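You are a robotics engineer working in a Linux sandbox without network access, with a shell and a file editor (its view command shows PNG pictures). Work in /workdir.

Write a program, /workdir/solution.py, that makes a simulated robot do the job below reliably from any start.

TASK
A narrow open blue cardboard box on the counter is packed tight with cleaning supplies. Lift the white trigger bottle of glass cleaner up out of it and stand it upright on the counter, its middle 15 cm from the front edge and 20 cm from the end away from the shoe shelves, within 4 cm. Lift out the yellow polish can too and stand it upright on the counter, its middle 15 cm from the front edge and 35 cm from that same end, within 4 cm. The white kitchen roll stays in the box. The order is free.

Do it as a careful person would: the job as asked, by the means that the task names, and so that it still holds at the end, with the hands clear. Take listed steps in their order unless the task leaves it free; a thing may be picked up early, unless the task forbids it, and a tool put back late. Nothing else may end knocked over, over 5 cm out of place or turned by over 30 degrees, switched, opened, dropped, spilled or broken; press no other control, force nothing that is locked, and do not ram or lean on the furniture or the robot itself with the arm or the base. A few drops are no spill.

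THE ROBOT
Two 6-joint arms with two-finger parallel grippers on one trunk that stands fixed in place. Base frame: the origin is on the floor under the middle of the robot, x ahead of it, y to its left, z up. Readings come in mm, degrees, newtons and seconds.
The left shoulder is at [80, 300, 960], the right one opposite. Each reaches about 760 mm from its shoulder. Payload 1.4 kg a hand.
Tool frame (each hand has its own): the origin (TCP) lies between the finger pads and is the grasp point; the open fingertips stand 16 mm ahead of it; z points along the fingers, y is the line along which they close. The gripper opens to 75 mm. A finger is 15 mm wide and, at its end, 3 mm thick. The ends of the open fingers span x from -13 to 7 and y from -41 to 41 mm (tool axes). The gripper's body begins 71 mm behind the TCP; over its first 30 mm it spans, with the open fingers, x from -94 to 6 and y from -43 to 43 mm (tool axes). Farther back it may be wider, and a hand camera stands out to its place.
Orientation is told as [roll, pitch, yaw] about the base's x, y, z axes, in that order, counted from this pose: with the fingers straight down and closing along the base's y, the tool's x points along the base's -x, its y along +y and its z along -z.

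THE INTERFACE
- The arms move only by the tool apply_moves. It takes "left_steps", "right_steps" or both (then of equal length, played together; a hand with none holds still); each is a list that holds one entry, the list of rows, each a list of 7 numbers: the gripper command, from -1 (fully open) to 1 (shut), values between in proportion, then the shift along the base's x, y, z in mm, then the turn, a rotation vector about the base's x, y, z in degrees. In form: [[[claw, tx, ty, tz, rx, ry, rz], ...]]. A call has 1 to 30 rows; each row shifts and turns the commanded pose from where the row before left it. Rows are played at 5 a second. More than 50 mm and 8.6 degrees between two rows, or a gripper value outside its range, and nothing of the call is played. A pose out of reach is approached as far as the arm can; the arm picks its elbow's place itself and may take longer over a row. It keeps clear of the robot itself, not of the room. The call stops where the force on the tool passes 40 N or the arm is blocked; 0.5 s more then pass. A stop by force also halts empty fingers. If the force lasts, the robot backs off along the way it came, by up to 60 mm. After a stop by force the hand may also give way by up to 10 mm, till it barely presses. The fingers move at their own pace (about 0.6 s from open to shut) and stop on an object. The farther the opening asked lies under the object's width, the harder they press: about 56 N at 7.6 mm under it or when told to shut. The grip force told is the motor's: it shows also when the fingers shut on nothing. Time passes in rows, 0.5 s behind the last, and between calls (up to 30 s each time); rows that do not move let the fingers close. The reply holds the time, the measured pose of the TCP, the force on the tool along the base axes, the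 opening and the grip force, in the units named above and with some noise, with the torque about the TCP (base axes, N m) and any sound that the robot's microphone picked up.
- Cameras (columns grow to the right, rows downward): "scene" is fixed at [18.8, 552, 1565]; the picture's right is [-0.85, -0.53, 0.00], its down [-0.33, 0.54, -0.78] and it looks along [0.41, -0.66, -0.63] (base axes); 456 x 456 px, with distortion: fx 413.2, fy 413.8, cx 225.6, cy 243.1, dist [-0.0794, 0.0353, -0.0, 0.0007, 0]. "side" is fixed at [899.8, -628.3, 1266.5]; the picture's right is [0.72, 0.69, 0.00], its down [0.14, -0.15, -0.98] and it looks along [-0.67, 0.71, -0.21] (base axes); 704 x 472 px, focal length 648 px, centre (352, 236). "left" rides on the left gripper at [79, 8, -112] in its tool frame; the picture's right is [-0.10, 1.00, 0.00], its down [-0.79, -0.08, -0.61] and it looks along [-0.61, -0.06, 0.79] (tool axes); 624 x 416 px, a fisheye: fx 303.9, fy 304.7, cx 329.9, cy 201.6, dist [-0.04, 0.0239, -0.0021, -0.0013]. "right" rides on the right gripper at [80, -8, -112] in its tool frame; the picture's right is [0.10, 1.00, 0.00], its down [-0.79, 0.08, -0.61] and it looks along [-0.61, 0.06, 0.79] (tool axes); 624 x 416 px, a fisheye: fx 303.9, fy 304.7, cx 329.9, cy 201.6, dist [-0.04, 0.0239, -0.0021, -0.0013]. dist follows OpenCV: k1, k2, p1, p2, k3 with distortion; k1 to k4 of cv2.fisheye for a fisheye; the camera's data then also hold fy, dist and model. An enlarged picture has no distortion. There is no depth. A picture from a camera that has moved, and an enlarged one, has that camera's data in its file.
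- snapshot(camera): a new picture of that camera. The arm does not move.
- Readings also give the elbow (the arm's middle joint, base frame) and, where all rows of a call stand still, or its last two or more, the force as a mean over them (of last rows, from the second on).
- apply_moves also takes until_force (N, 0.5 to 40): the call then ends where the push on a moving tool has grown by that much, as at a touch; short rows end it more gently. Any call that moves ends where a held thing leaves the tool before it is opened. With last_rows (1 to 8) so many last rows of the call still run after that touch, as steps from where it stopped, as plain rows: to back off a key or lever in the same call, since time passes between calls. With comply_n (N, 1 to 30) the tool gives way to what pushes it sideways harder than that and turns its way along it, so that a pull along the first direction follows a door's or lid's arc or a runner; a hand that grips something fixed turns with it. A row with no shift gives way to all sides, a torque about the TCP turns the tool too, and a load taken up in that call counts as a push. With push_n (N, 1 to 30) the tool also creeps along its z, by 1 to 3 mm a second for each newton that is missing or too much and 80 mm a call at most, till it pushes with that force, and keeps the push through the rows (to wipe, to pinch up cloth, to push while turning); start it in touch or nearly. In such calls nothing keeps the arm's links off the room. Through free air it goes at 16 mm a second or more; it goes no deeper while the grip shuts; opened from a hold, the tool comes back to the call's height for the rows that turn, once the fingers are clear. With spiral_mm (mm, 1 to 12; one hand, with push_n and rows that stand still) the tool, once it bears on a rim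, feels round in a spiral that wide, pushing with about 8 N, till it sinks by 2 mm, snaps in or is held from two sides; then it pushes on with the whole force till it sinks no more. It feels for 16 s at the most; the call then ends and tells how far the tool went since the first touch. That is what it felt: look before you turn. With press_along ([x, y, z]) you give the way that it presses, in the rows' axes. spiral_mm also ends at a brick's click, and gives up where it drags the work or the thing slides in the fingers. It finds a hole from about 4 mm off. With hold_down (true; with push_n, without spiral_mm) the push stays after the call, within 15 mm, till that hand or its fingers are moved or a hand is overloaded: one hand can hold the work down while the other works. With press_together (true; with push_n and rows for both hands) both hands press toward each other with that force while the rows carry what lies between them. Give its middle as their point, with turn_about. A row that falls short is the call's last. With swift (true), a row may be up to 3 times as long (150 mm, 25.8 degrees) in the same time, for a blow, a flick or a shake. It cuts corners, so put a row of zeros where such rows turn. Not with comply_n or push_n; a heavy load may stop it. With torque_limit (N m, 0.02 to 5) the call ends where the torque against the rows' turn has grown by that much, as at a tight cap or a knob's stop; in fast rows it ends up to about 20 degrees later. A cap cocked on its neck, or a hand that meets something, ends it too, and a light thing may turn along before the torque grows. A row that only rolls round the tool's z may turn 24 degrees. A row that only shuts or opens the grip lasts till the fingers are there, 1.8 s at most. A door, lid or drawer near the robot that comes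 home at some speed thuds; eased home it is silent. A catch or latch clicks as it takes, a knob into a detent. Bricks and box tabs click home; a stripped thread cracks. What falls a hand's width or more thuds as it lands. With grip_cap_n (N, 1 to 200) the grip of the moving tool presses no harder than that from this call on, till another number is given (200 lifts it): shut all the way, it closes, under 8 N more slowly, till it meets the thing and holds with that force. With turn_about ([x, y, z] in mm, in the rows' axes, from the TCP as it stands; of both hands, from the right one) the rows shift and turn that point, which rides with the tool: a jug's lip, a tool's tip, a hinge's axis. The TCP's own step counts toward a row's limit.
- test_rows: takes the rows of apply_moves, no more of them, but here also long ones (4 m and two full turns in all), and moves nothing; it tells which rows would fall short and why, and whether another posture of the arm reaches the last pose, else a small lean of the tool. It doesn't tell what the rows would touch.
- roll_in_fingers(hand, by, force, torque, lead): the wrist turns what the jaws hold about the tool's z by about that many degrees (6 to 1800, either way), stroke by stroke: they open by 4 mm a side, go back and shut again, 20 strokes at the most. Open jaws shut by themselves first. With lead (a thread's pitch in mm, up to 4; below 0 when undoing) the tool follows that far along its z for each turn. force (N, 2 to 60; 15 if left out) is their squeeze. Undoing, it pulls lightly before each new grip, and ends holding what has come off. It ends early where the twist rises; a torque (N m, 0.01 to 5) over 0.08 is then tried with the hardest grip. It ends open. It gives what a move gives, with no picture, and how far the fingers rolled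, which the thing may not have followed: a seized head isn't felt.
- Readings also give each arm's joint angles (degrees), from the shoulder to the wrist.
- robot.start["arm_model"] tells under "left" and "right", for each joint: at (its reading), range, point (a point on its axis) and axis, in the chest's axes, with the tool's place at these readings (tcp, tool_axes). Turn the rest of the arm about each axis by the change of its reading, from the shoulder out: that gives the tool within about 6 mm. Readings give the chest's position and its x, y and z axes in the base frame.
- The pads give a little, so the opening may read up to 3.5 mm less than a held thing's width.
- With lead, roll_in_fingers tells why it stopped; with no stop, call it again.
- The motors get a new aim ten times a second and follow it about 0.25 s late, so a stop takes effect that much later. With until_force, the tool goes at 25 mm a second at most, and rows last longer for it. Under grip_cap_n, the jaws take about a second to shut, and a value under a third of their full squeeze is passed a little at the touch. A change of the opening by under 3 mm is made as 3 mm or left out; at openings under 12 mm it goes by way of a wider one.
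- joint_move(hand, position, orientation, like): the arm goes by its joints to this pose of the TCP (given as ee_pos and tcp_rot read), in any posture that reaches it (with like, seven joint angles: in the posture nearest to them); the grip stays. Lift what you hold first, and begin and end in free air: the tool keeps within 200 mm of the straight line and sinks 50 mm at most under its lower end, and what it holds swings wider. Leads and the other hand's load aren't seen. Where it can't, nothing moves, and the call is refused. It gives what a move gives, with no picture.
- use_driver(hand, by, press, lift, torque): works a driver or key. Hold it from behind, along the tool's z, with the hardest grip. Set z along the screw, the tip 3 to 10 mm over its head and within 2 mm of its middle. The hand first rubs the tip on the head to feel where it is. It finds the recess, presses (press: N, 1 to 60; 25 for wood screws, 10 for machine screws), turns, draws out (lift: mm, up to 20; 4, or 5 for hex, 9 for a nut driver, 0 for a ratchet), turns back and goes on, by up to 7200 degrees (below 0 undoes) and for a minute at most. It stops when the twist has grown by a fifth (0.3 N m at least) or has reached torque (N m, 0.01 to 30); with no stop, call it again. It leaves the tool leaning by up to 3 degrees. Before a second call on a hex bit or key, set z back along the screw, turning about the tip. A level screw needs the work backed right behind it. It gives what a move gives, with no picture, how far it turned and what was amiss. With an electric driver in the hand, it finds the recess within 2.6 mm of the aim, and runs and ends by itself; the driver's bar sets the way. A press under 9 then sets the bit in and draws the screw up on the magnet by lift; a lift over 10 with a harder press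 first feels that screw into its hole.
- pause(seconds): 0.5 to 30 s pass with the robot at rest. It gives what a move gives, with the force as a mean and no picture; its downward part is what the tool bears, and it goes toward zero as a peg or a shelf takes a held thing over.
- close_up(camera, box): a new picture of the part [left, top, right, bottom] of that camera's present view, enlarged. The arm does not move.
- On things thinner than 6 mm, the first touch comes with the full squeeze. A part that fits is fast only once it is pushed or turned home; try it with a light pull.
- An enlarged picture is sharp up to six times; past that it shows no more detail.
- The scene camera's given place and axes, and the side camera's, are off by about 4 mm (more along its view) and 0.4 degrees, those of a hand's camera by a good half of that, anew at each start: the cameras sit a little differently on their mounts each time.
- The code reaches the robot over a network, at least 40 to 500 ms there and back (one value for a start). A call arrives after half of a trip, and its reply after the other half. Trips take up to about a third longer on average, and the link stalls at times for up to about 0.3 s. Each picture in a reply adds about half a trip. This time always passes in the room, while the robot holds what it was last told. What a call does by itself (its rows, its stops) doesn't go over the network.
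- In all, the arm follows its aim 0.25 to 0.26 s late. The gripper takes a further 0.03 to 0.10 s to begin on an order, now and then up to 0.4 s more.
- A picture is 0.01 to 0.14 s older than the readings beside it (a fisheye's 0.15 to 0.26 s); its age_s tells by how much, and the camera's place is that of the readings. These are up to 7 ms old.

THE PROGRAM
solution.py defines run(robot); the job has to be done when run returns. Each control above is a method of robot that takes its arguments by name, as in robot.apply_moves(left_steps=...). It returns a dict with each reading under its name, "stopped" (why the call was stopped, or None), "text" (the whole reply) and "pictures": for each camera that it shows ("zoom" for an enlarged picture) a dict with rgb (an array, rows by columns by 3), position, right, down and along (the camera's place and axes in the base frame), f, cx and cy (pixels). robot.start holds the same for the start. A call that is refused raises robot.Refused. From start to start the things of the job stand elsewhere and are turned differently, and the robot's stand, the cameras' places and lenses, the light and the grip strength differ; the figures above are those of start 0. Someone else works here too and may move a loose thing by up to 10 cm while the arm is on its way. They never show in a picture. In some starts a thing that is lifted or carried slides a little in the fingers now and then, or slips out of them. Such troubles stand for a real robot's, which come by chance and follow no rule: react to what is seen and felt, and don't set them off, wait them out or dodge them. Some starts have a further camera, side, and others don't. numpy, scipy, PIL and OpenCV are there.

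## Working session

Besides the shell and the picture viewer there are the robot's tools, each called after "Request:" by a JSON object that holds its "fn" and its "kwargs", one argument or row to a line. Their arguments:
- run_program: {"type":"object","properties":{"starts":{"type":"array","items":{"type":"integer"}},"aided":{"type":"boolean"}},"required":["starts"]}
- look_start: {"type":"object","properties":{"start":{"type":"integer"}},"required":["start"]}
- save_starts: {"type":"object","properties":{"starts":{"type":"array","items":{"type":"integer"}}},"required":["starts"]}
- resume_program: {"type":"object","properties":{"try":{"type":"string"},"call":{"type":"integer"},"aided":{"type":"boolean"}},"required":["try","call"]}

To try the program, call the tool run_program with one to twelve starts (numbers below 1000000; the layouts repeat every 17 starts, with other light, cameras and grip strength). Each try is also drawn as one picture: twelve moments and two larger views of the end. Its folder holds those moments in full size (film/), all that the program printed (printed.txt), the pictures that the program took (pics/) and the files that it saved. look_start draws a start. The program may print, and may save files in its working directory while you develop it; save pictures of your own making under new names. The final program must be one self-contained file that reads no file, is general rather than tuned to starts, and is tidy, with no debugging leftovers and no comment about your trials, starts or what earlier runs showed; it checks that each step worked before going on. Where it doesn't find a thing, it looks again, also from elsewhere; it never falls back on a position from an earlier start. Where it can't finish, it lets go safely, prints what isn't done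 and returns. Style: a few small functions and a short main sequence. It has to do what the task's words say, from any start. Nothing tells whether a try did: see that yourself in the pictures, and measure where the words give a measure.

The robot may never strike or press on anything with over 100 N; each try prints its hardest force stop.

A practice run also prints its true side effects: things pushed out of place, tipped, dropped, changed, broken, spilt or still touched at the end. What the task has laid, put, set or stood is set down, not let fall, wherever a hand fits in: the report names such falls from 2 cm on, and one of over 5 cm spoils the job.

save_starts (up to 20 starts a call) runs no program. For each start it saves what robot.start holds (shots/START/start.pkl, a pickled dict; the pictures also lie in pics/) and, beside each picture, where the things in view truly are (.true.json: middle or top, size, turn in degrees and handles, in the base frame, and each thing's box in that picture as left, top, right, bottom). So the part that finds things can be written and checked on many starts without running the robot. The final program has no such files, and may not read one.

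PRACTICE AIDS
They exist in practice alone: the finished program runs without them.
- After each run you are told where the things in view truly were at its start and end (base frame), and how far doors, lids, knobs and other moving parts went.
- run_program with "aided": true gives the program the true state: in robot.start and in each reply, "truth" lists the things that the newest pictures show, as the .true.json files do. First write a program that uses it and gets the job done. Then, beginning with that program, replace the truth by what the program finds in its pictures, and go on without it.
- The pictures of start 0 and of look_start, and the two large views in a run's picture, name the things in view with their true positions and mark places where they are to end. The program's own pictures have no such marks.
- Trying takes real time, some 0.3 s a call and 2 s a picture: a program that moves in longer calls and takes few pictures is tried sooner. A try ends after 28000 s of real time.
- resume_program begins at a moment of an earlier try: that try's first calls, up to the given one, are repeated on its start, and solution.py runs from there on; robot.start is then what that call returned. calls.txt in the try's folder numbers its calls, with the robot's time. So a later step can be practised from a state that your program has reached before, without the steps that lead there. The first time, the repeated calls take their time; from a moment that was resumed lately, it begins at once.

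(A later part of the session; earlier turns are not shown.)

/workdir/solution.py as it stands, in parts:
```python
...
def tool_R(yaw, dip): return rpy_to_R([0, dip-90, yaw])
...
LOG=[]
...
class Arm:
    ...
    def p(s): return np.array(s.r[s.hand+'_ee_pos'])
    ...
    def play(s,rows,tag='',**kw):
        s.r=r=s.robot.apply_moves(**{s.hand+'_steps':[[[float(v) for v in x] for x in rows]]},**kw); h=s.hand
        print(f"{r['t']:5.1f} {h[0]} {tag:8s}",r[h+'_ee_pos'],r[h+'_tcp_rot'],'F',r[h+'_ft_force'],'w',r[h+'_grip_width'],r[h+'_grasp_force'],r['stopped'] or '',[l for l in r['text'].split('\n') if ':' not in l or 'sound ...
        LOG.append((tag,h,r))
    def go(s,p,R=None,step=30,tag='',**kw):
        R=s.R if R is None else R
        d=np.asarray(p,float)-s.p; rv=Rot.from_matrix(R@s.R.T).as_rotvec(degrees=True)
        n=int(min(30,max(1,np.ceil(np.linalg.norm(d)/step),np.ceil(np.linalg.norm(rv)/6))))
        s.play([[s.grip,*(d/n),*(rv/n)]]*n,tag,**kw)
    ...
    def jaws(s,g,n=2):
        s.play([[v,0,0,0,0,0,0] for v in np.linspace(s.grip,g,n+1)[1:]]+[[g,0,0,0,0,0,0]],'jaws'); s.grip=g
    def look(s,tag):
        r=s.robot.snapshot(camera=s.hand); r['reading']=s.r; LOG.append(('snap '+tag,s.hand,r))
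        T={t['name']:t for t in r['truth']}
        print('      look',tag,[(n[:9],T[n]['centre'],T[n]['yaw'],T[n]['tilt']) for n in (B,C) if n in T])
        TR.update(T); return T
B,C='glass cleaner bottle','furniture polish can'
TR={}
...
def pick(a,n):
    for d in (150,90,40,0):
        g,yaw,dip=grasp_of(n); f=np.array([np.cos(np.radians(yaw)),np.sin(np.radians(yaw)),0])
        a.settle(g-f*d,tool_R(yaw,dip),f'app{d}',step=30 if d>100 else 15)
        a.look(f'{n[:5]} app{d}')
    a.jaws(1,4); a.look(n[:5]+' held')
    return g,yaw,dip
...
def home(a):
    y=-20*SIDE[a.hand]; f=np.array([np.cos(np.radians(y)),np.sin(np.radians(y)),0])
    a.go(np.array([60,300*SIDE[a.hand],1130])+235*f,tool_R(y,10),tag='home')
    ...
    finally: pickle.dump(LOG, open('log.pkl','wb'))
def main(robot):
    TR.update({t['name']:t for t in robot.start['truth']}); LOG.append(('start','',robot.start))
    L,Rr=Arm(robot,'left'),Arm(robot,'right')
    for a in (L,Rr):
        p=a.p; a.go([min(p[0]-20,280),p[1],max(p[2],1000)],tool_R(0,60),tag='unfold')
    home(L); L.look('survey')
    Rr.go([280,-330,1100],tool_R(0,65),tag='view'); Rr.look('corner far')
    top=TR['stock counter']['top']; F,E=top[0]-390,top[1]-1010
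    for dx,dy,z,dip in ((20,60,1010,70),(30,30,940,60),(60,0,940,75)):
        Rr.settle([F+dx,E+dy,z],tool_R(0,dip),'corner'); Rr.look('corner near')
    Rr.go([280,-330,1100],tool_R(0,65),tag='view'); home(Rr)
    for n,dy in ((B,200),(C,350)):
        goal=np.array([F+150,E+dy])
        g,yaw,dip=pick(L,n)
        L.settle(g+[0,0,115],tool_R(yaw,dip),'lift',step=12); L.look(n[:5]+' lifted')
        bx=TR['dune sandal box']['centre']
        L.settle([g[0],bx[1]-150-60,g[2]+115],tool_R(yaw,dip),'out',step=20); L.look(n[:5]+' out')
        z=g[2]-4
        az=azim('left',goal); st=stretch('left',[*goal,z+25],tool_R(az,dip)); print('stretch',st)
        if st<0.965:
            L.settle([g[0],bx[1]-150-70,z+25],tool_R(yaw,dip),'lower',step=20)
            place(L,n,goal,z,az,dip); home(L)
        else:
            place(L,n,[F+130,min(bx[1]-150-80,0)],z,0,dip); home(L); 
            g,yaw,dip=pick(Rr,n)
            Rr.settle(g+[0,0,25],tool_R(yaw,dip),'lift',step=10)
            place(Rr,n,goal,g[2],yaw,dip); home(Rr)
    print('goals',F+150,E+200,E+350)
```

View /workdir/runs/006_start12/film.png

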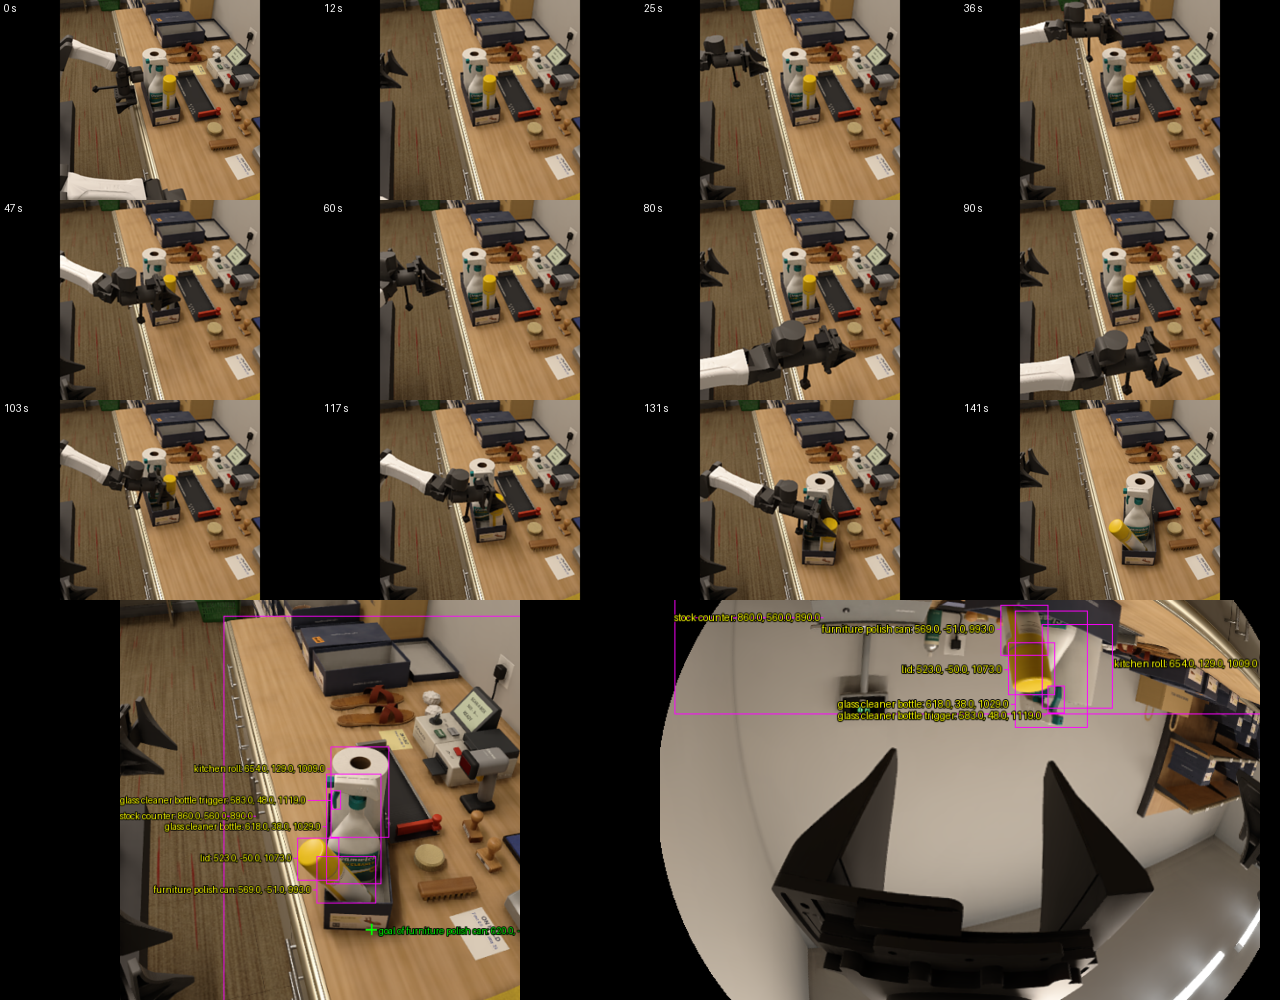

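```bash
cd /workdir/runs/006_start12; grep -n -A5 " lift " printed.txt | cut -c1-170 | sed 's/glass cle/B/g; s/furniture/C/g; s/  */ /g'| head -30; sed -n 28,42p calls.txt; python3 - <<'E'
import pickle,cv2,numpy as np
L=pickle.load(open('log.pkl','rb'))
S={}
for t,h,r in L:
    if t.startswith('snap'): S.setdefault(t[5:],r['pictures'][h]['rgb'][:,:,::-1])
k=['glass app40','glass app0','glass held','furni app0','furni held','furni lifted']
cv2.imwrite('/workdir/my/s.png',np.vstack([np.hstack([S[a] for a in k[:3]]),np.hstack([S[a] for a in k[3:]])]))
E
```

```text
31: 35.9 l lift [606.3, 256.0, 1247.1] [0.2, -85.4, -0.3] F [-0.2, -0.1, -0.2] w 0.0 38.9 stopped in row 10 (left hand): the held thing left the tool; the commanded p
32- 36.9 l fix [605.6, 256.7, 1249.2] [1.8, -85.6, -1.9] F [1.0, 0.4, -1.9] w 0.0 39.3 
33- 37.7 l fix [599.8, 256.7, 1263.2] [-1.1, -87.3, 1.0] F [-4.3, 0.8, -6.9] w 0.0 39.2 
34- look glass lifted [('B', [590.0, 259.0, 1029.0], 0.0, 0), ('C', [625.0, 178.0, 991.0], 156.0, 0)]
35- 40.5 l out [595.7, 64.2, 1272.8] [-5.8, -88.8, 5.8] F [-8.8, 5.5, -8.6] w 0.0 39.5 
36- 41.3 l fix [600.9, 61.5, 1262.3] [-2.4, -87.1, 2.4] F [-1.1, -0.4, 0.4] w 0.0 39.4 
--
71: 72.9 r lift [408.2, 157.1, 1145.6] [7.2, -85.6, -2.9] F [-0.1, -0.6, -0.3] w 0.0 39.4 
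72- 73.7 r fix [408.2, 157.2, 1145.6] [7.2, -85.6, -2.8] F [-0.1, -2.3, 0.2] w 0.0 39.2 
73- 74.5 r fix [408.2, 157.2, 1145.6] [7.2, -85.6, -2.8] F [-0.3, -1.1, -0.5] w 0.0 39.1 
74- 79.8 r carry [616.2, -246.6, 1169.7] [-6.9, -87.2, 6.7] F [-9.0, -1.9, -5.6] w 0.0 39.9 
75- 80.6 r fix [620.2, -250.7, 1169.7] [-5.0, -87.1, 5.1] F [-5.9, -0.8, -2.3] w 0.0 39.0 
76- look glass over [('B', [590.0, 259.0, 1029.0], 0.0, 0), ('C', [625.0, 178.0, 991.0], 156.0, 0)]
--
102:108.7 l lift [620.6, 179.4, 1106.9] [4.6, -69.3, -4.6] F [-4.1, 1.0, -4.9] w 53.8 50.4 
103-109.9 l fix [627.2, 176.8, 1124.6] [2.1, -72.8, -2.1] F [-7.6, 3.2, -7.6] w 53.8 50.7 
104-111.0 l fix [628.6, 176.7, 1134.0] [0.8, -74.5, -0.9] F [-0.2, 0.2, -4.8] w 53.8 51.2 
105- look furni lifted [('B', [590.0, 259.0, 1029.0], 0.0, 0), ('C', [616.0, 180.0, 1039.0], 148.0, 4)]
106-112.9 l out [623.4, 90.2, 1160.9] [24.4, -76.4, -20.1] F [-7.4, 7.2, -8.4] w 53.8 50.8 
107-114.0 l fix [628.5, 69.7, 1143.6] [-1.8, -75.7, 3.6] F [-2.1, 5.7, -3.0] w 53.8 51.3 
28 30.2 s snapshot
29 32.7 s apply_moves
30 32.8 s snapshot
31 35.9 s apply_moves
32 36.9 s apply_moves
33 37.7 s apply_moves
34 37.9 s snapshot
35 40.5 s apply_moves
36 41.3 s apply_moves
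37 41.5 s snapshot
38 43.5 s apply_moves
39 44.3 s apply_moves
40 44.4 s snapshot
41 45.5 s apply_moves
42 46.7 s apply_moves
```

View /workdir/my/s.png

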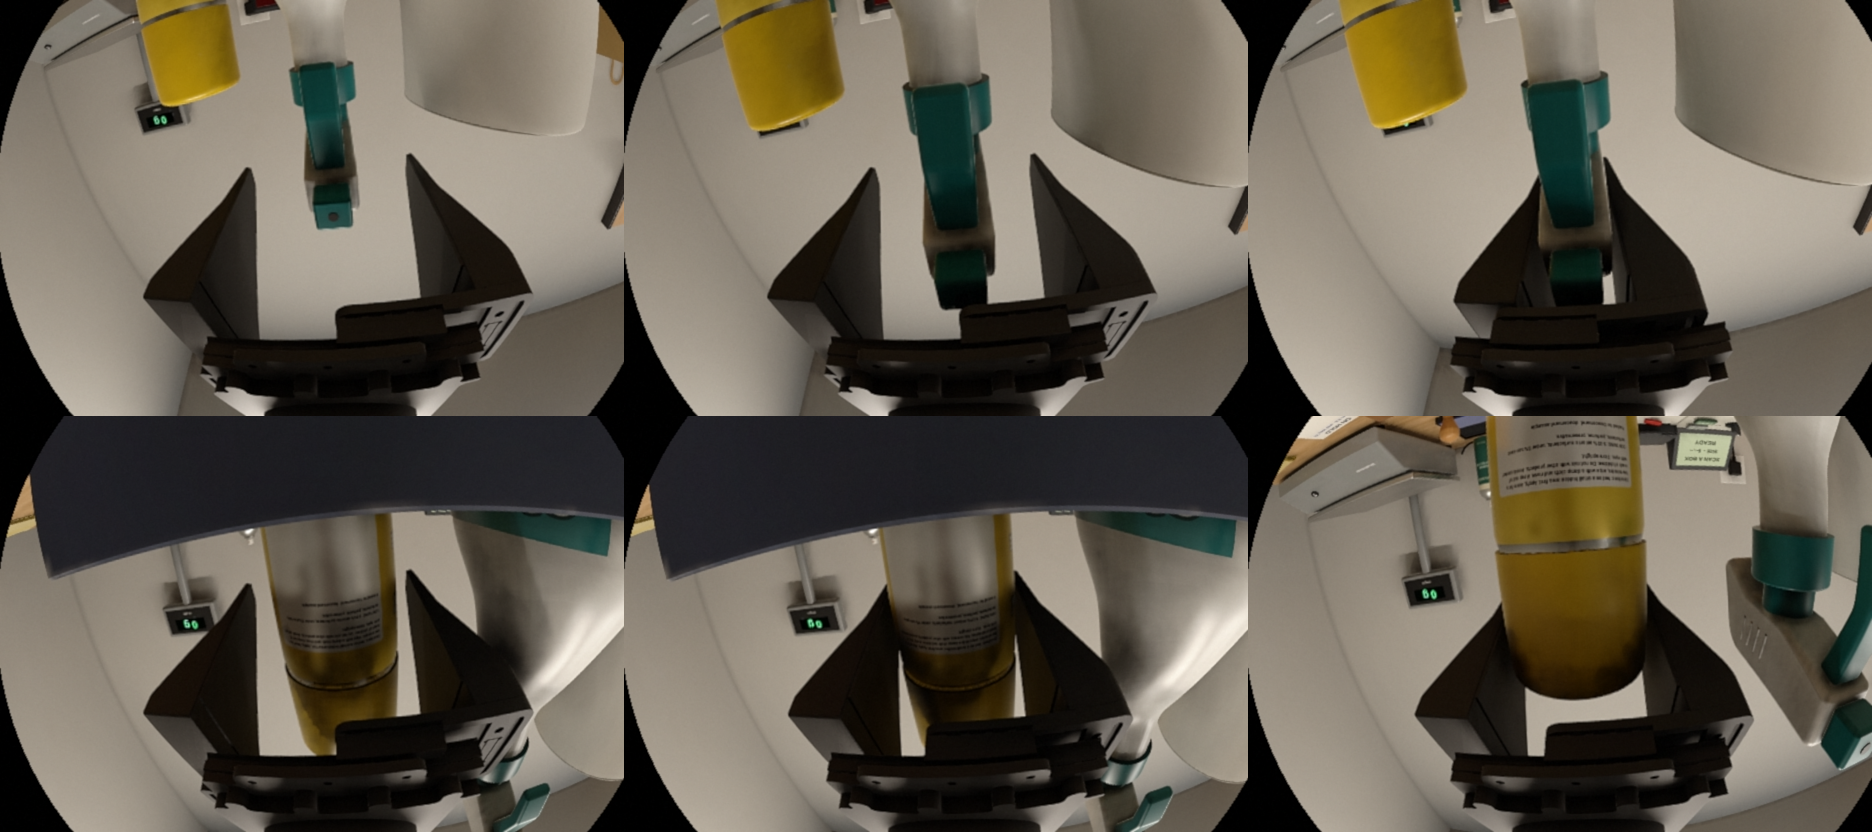

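```bash
cd /workdir; cp solution.py dev/aided1.py; python3 - <<'E'
s=open('dev/aided1.py').read()
s=s[:s.index('def main(robot):')]+'''
def main(robot):
    L=Arm(robot,'left'); L.grip=1
    for i in range(14):
        L.play([[1,0,0,10,0,0,0]],'up'); L.look('up')
'''
open('solution.py','w').write(s)
E
```

```text
(no output)
```

Request:
{"fn": "resume_program", "kwargs": {
  "try": "006_start12",
  "call": 29,
  "aided": true
}}

```text
start 12: the program ran to its end; ended at 47 s after 28 calls; force stops 0; side effects: none; picture: runs/007_start12/film.png
truly, at the start (base frame, mm): glass cleaner bottle middle [598.0, 257.0, 1029.0], turned 0.0 degrees; stock counter top [860.0, 560.0, 890.0], turned -90.0 degrees; furniture polish can middle [625.0, 178.0, 991.0], turned 156.0 degrees; kitchen roll middle [600.0, 356.0, 1009.0], turned -90.0 degrees; dune sandal box middle [600.0, 272.0, 937.0], turned 0.0 degrees; glass cleaner bottle trigger middle [561.0, 257.0, 1119.0], turned to -0.0 degrees (shut 0.0, open 20.0); lid middle [625.0, 178.0, 1084.0], turned 156.0 degrees; top care unit drawer middle [701.0, -120.0, 761.0], slid to 0.0 (shut 0.0, open 465.0); shoe gauge middle [795.0, 280.0, 910.0], turned -90.0 degrees; dust cloth middle [805.0, -345.0, 893.0], its own corners [[739.0, -291.0, 891.0], [738.0, -296.0, 893.0], [741.0, -296.0, 894.0], [745.0, -291.0, 896.0]], 27% lying open; right stock cupboard door middle [509.0, 378.0, 479.0], turned to 0.0 degrees (shut 0.0, open 108.0); second care unit drawer middle [701.0, -120.0, 610.0], slid to 0.0 (shut 0.0, open 465.0)
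truly, at the end (base frame, mm): glass cleaner bottle middle [588.0, 259.0, 1029.0], turned -1.0 degrees; stock counter top [860.0, 560.0, 890.0], turned -90.0 degrees; furniture polish can middle [623.0, 178.0, 991.0], turned 156.0 degrees; kitchen roll middle [598.0, 356.0, 1009.0], turned -90.0 degrees; glass cleaner bottle trigger middle [552.0, 260.0, 1119.0], turned to -0.0 degrees (shut 0.0, open 20.0); lid middle [623.0, 178.0, 1084.0], turned 156.0 degrees; dune sandal box middle [598.0, 272.0, 937.0], turned 0.0 degrees; shoe gauge middle [795.0, 280.0, 910.0], turned -90.0 degrees; gauge slider middle [815.0, 122.0, 915.0], slid to -0.0 (shut 0.0, open 100.0)
truly, parts that move: glass cleaner bottle trigger turns from 0 (shut) to 20 (open) degrees: -0 at the start, -0 to -0 on the way, -0 at the end; top care unit drawer slides from 0 (shut) to 465 (open) mm: 0 at the start, 0 to 0 on the way, 0 at the end; right stock cupboard door turns from 0 (shut) to 108 (open) degrees: 0 at the start, 0 to 0 on the way, 0 at the end; second care unit drawer slides from 0 (shut) to 465 (open) mm: 0 at the start, 0 to 0 on the way, 0 at the end; parcel scale tare button slides from 0 (shut) to 2 (open) mm: -0 at the start, -0 to -0 on the way, -0 at the end; gauge slider slides from 0 (shut) to 100 (open) mm: -0 at the start, -0 to -0 on the way, -0 at the end; scanner trigger slides from 0 (shut) to 5 (open) mm: -0 at the start, -0 to -0 on the way, -0 at the end; printer power switch turns from -12 (shut) to 12 (open) degrees: 12 at the start, 12 to 12 on the way, 12 at the end
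.5, -83.7, 0.2] F [-5.5, -0.1, -7.0] w 23.9 51.3  
      look up [('glass cle', [595.0, 256.0, 1030.0], 0.0, 2), ('furniture', [625.0, 178.0, 991.0], 156.0, 0)]
 36.5 l up       [602.7, 256.4, 1150.7] [0.0, -82.3, -0.3] F [-8.9, 0.5, -9.1] w 23.9 50.9  
      look up [('glass cle', [595.0, 256.0, 1030.0], 0.0, 2), ('furniture', [625.0, 178.0, 991.0], 156.0, 0)]
 37.5 l up       [603.6, 255.6, 1151.7] [0.7, -80.8, -1.1] F [-2.3, -0.3, -8.6] w 23.9 51.0  
      look up [('glass cle', [595.0, 256.0, 1030.0], 0.0, 2), ('furniture', [625.0, 178.0, 991.0], 156.0, 0)]
 38.4 l up       [604.2, 255.6, 1152.3] [1.3, -79.3, -1.7] F [-3.5, 0.0, -10.3] w 23.9 50.5  
      look up [('glass cle', [595.0, 256.0, 1031.0], 0.0, 3), ('furniture', [625.0, 178.0, 991.0], 156.0, 0)]
 39.4 l up       [603.5, 255.6, 1153.3] [1.3, -77.7, -1.9] F [-4.9, 0.3, -11.3] w 23.9 50.6  
      look up [('glass cle', [595.0, 255.0, 1031.0], 0.0, 3), ('furniture', [625.0, 178.0, 991.0], 156.0, 0)]
 40.4 l up       [604.0, 255.5, 1154.3] [1.8, -76.2, -2.4] F [-5.7, -0.4, -13.0] w 23.9 51.5  
      look up [('glass cle', [595.0, 256.0, 1031.0], 0.0, 3), ('furniture', [623.0, 178.0, 991.0], 156.0, 0)]
 41.7 l up       [607.4, 255.5, 1217.4] [-1.8, -84.3, 1.4] F [0.6, 0.3, -1.4] w 0.0 39.1 stopped in row 1 (left hand): the held thing left the tool; the commanded pose is now the measured one 
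      look up [('glass cle', [588.0, 259.0, 1029.0], -1.0, 0), ('furniture', [623.0, 178.0, 991.0], 156.0, 0)]
 42.6 l up       [605.3, 255.1, 1229.3] [-3.2, -84.8, 2.6] F [-3.3, 0.9, -3.9] w 0.0 39.5  
      look up [('glass cle', [588.0, 259.0, 1029.0], -1.0, 0), ('furniture', [623.0, 178.0, 991.0], 156.0, 0)]
 43.6 l up       [604.8, 255.9, 1240.2] [-3.3, -84.9, 2.8] F [-9.3, 1.2, -5.9] w 0.0 39.5  
      look up [('glass cle', [588.0, 259.0, 1029.0], -1.0, 0), ('furniture', [623.0, 178.0, 991.0], 156.0, 0)]
 44.6 l up       [604.9, 255.5, 1250.8] [-3.4, -84.9, 2.8] F [-7.5, 0.4, -6.2] w 0.0 39.4  
      look up [('glass cle', [588.0, 259.0, 1029.0], -1.0, 0), ('furniture', [623.0, 178.0, 991.0], 156.0, 0)]
 45.6 l up       [605.1, 255.5, 1259.6] [-3.3, -84.8, 2.8] F [-5.6, 1.1, -5.2] w 0.0 39.4  
      look up [('glass cle', [588.0, 259.0, 1029.0], -1.0, 0), ('furniture', [623.0, 178.0, 991.0], 156.0, 0)]
 46.7 l up       [604.8, 254.2, 1269.9] [-3.3, -84.8, 2.7] F [-8.2, 1.3, -8.6] w 0.0 39.2  
      look up [('glass cle', [588.0, 259.0, 1029.0], -1.0, 0), ('furniture', [623.0, 178.0, 991.0], 156.0, 0)]
```

```bash
cd /workdir; python3 - <<'E'
s=open('dev/aided1.py').read()
s=s[:s.index('def main(robot):')]+'''
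def main(robot):
    L=Arm(robot,'left'); L.grip=1
    p0,R0=L.p,L.R; tot=0
    for i in range(22):
        t=np.array([p0[0],p0[1],min(L.p[2]+10,p0[2]+120)]); tot+=t[2]-L.p[2]
        L.go(t,R0,10,f'up{tot:.0f}')
        if i%2: L.look('up')
        if L.r['stopped']: break
'''
s=s.replace("for n in (B,C) if n in T","for n in (B,) if n in T")
open('solution.py','w').write(s)
E
```

```text
(no output)
```

Request:
{"fn": "resume_program", "kwargs": {
  "try": "006_start12",
  "call": 29,
  "aided": true
}}

```text
start 12: the program ran to its end; ended at 49 s after 22 calls; force stops 0; side effects: glass cleaner bottle was let fall 4 cm into its place; picture: runs/008_start12/film.png
truly, at the start (base frame, mm): glass cleaner bottle middle [598.0, 257.0, 1029.0], turned 0.0 degrees; stock counter top [860.0, 560.0, 890.0], turned -90.0 degrees; furniture polish can middle [625.0, 178.0, 991.0], turned 156.0 degrees; kitchen roll middle [600.0, 356.0, 1009.0], turned -90.0 degrees; dune sandal box middle [600.0, 272.0, 937.0], turned 0.0 degrees; glass cleaner bottle trigger middle [561.0, 257.0, 1119.0], turned to -0.0 degrees (shut 0.0, open 20.0); lid middle [625.0, 178.0, 1084.0], turned 156.0 degrees; top care unit drawer middle [701.0, -120.0, 761.0], slid to 0.0 (shut 0.0, open 465.0); shoe gauge middle [795.0, 280.0, 910.0], turned -90.0 degrees; dust cloth middle [805.0, -345.0, 893.0], its own corners [[739.0, -291.0, 891.0], [738.0, -296.0, 893.0], [741.0, -296.0, 894.0], [745.0, -291.0, 896.0]], 27% lying open; right stock cupboard door middle [509.0, 378.0, 479.0], turned to 0.0 degrees (shut 0.0, open 108.0); second care unit drawer middle [701.0, -120.0, 610.0], slid to 0.0 (shut 0.0, open 465.0)
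truly, at the end (base frame, mm): glass cleaner bottle middle [598.0, 256.0, 1029.0], turned 1.0 degrees; stock counter top [860.0, 560.0, 890.0], turned -90.0 degrees; furniture polish can middle [625.0, 178.0, 991.0], turned 156.0 degrees; kitchen roll middle [600.0, 356.0, 1009.0], turned -90.0 degrees; glass cleaner bottle trigger middle [561.0, 255.0, 1119.0], turned to -0.0 degrees (shut 0.0, open 20.0); lid middle [625.0, 178.0, 1084.0], turned 156.0 degrees; dune sandal box middle [600.0, 272.0, 937.0], turned 0.0 degrees
truly, parts that move: glass cleaner bottle trigger turns from 0 (shut) to 20 (open) degrees: -0 at the start, -0 to -0 on the way, -0 at the end; top care unit drawer slides from 0 (shut) to 465 (open) mm: 0 at the start, 0 to 0 on the way, 0 at the end; right stock cupboard door turns from 0 (shut) to 108 (open) degrees: 0 at the start, 0 to 0 on the way, 0 at the end; second care unit drawer slides from 0 (shut) to 465 (open) mm: 0 at the start, 0 to 0 on the way, 0 at the end; gauge slider slides from 0 (shut) to 100 (open) mm: -0 at the start, -0 to -0 on the way, -0 at the end; scanner trigger slides from 0 (shut) to 5 (open) mm: -0 at the start, -0 to -0 on the way, -0 at the end; printer power switch turns from -12 (shut) to 12 (open) degrees: 12 at the start, 12 to 12 on the way, 12 at the end; print key slides from 0 (shut) to 3 (open) mm: -0 at the start, -0 to -0 on the way, -0 at the end
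 33.5 l up10     [601.5, 257.0, 1148.8] [-4.3, -86.3, 4.1] F [-6.6, -0.3, -4.5] w 23.9 50.9  
 34.5 l up20     [603.3, 256.8, 1149.3] [-3.6, -86.0, 3.3] F [-7.7, 0.1, -6.4] w 23.9 51.3  
      look up [('glass cle', [596.0, 256.0, 1030.0], 0.0, 1)]
 35.7 l up30     [602.9, 256.7, 1149.9] [-3.0, -85.8, 2.7] F [-5.6, 0.0, -7.1] w 23.9 50.7  
 36.7 l up40     [602.7, 256.6, 1150.1] [-3.1, -85.7, 2.8] F [-3.9, 0.5, -6.0] w 23.9 51.1  
      look up [('glass cle', [595.0, 256.0, 1030.0], 0.0, 2)]
 37.9 l up50     [602.7, 256.7, 1150.7] [-2.9, -85.7, 2.7] F [-1.1, -0.3, -4.8] w 23.9 50.9  
 39.1 l up60     [602.7, 256.4, 1150.9] [-2.5, -85.7, 2.3] F [-6.6, 1.0, -8.3] w 23.9 51.2  
      look up [('glass cle', [595.0, 256.0, 1030.0], 0.0, 2)]
 40.3 l up70     [602.8, 256.4, 1151.4] [-3.1, -85.8, 3.0] F [-1.2, 0.8, -5.0] w 23.9 50.9  
 41.4 l up80     [603.0, 256.8, 1151.6] [-1.6, -85.8, 1.2] F [-8.2, -0.3, -10.3] w 23.9 51.3  
      look up [('glass cle', [595.0, 256.0, 1030.0], 0.0, 2)]
 42.6 l up90     [602.8, 256.9, 1152.5] [0.3, -85.7, -0.7] F [-4.3, 1.2, -9.4] w 23.9 51.4  
 43.6 l up100    [603.3, 257.0, 1153.1] [2.9, -85.8, -2.8] F [-8.8, 2.3, -11.2] w 23.9 51.0  
      look up [('glass cle', [595.0, 259.0, 1031.0], 0.0, 2)]
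 44.8 l up110    [603.9, 257.7, 1156.9] [0.1, -86.3, 0.0] F [-5.7, 0.1, -9.9] w 23.9 50.4  
 45.8 l up120    [605.1, 257.1, 1166.9] [-2.8, -87.4, 2.9] F [-7.5, 0.5, -12.1] w 23.9 50.7  
      look up [('glass cle', [600.0, 258.0, 1044.0], 0.0, 1)]
 47.0 l up130    [605.2, 256.4, 1177.6] [-4.9, -87.9, 4.9] F [-3.9, 0.6, -11.9] w 23.9 50.9  
 48.0 l up140    [604.1, 256.5, 1184.5] [-10.5, -87.3, 10.1] F [-1.2, -0.1, -10.8] w 23.9 50.6  
      look up [('glass cle', [599.0, 256.0, 1061.0], 0.0, 1)]
 49.4 l up150    [592.2, 257.4, 1289.4] [-171.0, -77.2, 170.4] F [-1.7, -0.1, -0.2] w 0.0 38.9 stopped in row 2 (left hand): the held thing left the tool; the commanded pose is now the measured one
```

```bash
cd /workdir; cat $(ls -d runs/*|tail -1)/printed.txt | cut -c1-150 | head -12
```

```text
 33.5 l up10     [601.5, 257.0, 1148.8] [-4.3, -86.3, 4.1] F [-6.6, -0.3, -4.5] w 23.9 50.9  
 34.5 l up20     [603.3, 256.8, 1149.3] [-3.6, -86.0, 3.3] F [-7.7, 0.1, -6.4] w 23.9 51.3  
      look up [('glass cle', [596.0, 256.0, 1030.0], 0.0, 1)]
 35.7 l up30     [602.9, 256.7, 1149.9] [-3.0, -85.8, 2.7] F [-5.6, 0.0, -7.1] w 23.9 50.7  
 36.7 l up40     [602.7, 256.6, 1150.1] [-3.1, -85.7, 2.8] F [-3.9, 0.5, -6.0] w 23.9 51.1  
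      look up [('glass cle', [595.0, 256.0, 1030.0], 0.0, 2)]
 37.9 l up50     [602.7, 256.7, 1150.7] [-2.9, -85.7, 2.7] F [-1.1, -0.3, -4.8] w 23.9 50.9  
 39.1 l up60     [602.7, 256.4, 1150.9] [-2.5, -85.7, 2.3] F [-6.6, 1.0, -8.3] w 23.9 51.2  
      look up [('glass cle', [595.0, 256.0, 1030.0], 0.0, 2)]
 40.3 l up70     [602.8, 256.4, 1151.4] [-3.1, -85.8, 3.0] F [-1.2, 0.8, -5.0] w 23.9 50.9  
 41.4 l up80     [603.0, 256.8, 1151.6] [-1.6, -85.8, 1.2] F [-8.2, -0.3, -10.3] w 23.9 51.3  
      look up [('glass cle', [595.0, 256.0, 1030.0], 0.0, 2)]
```

```bash
cd /workdir; python3 - <<'E'
s=open('dev/aided1.py').read()
s=s[:s.index('def main(robot):')]+'''
def main(robot):
    TR.update({t['name']:t for t in robot.start['truth']}); LOG.append(('start','',robot.start))
    L=Arm(robot,'left'); out=[]
    p=L.p; L.go([min(p[0]-20,280),p[1],max(p[2],1000)],tool_R(0,60),tag='unfold')
    home(L); L.look('survey')
    for n in (B,C):
        g,yaw,dip=pick(L,n)
        p0,R0=L.p,L.R; tot=0; c0=TR[n]['centre'][2]; line=f'{n[:5]} w {L.r["left_grip_width"]} f {L.r["left_grasp_force"]}:'
        for i in range(26):
            t=np.array([p0[0],p0[1],min(L.p[2]+12,p0[2]+120)]); tot+=t[2]-L.p[2]
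            L.go(t,R0,12,f'up{tot:.0f}')
            if (i%3==2 and L.p[2]>p0[2]+8) or L.r['stopped']:
                L.look('up'); line+=f' ({tot:.0f} hand {L.p[2]-p0[2]:.0f} obj {TR[n]["centre"][2]-c0:.0f} tilt {TR[n]["tilt"]})'
            if L.r['stopped']: line+=' LOST'; break
        else:
            for i in range(30):
                d=min(12,tot); tot-=d
                L.go([p0[0],p0[1],L.p[2]-d],R0,12,f'dn{tot:.0f}')
                if tot<=0: break
            L.look('down'); line+=f' down hand {L.p[2]-p0[2]:.0f} obj {TR[n]["centre"][2]-c0:.0f}'
        out.append(line)
        L.jaws(-1,4); L.go(L.p-[150,0,0],R0,20,'back'); L.look('away')
    print(' '*1500); print('\\n'.join(out))
'''
open('solution.py','w').write(s)
E
```

```text
(no output)
```

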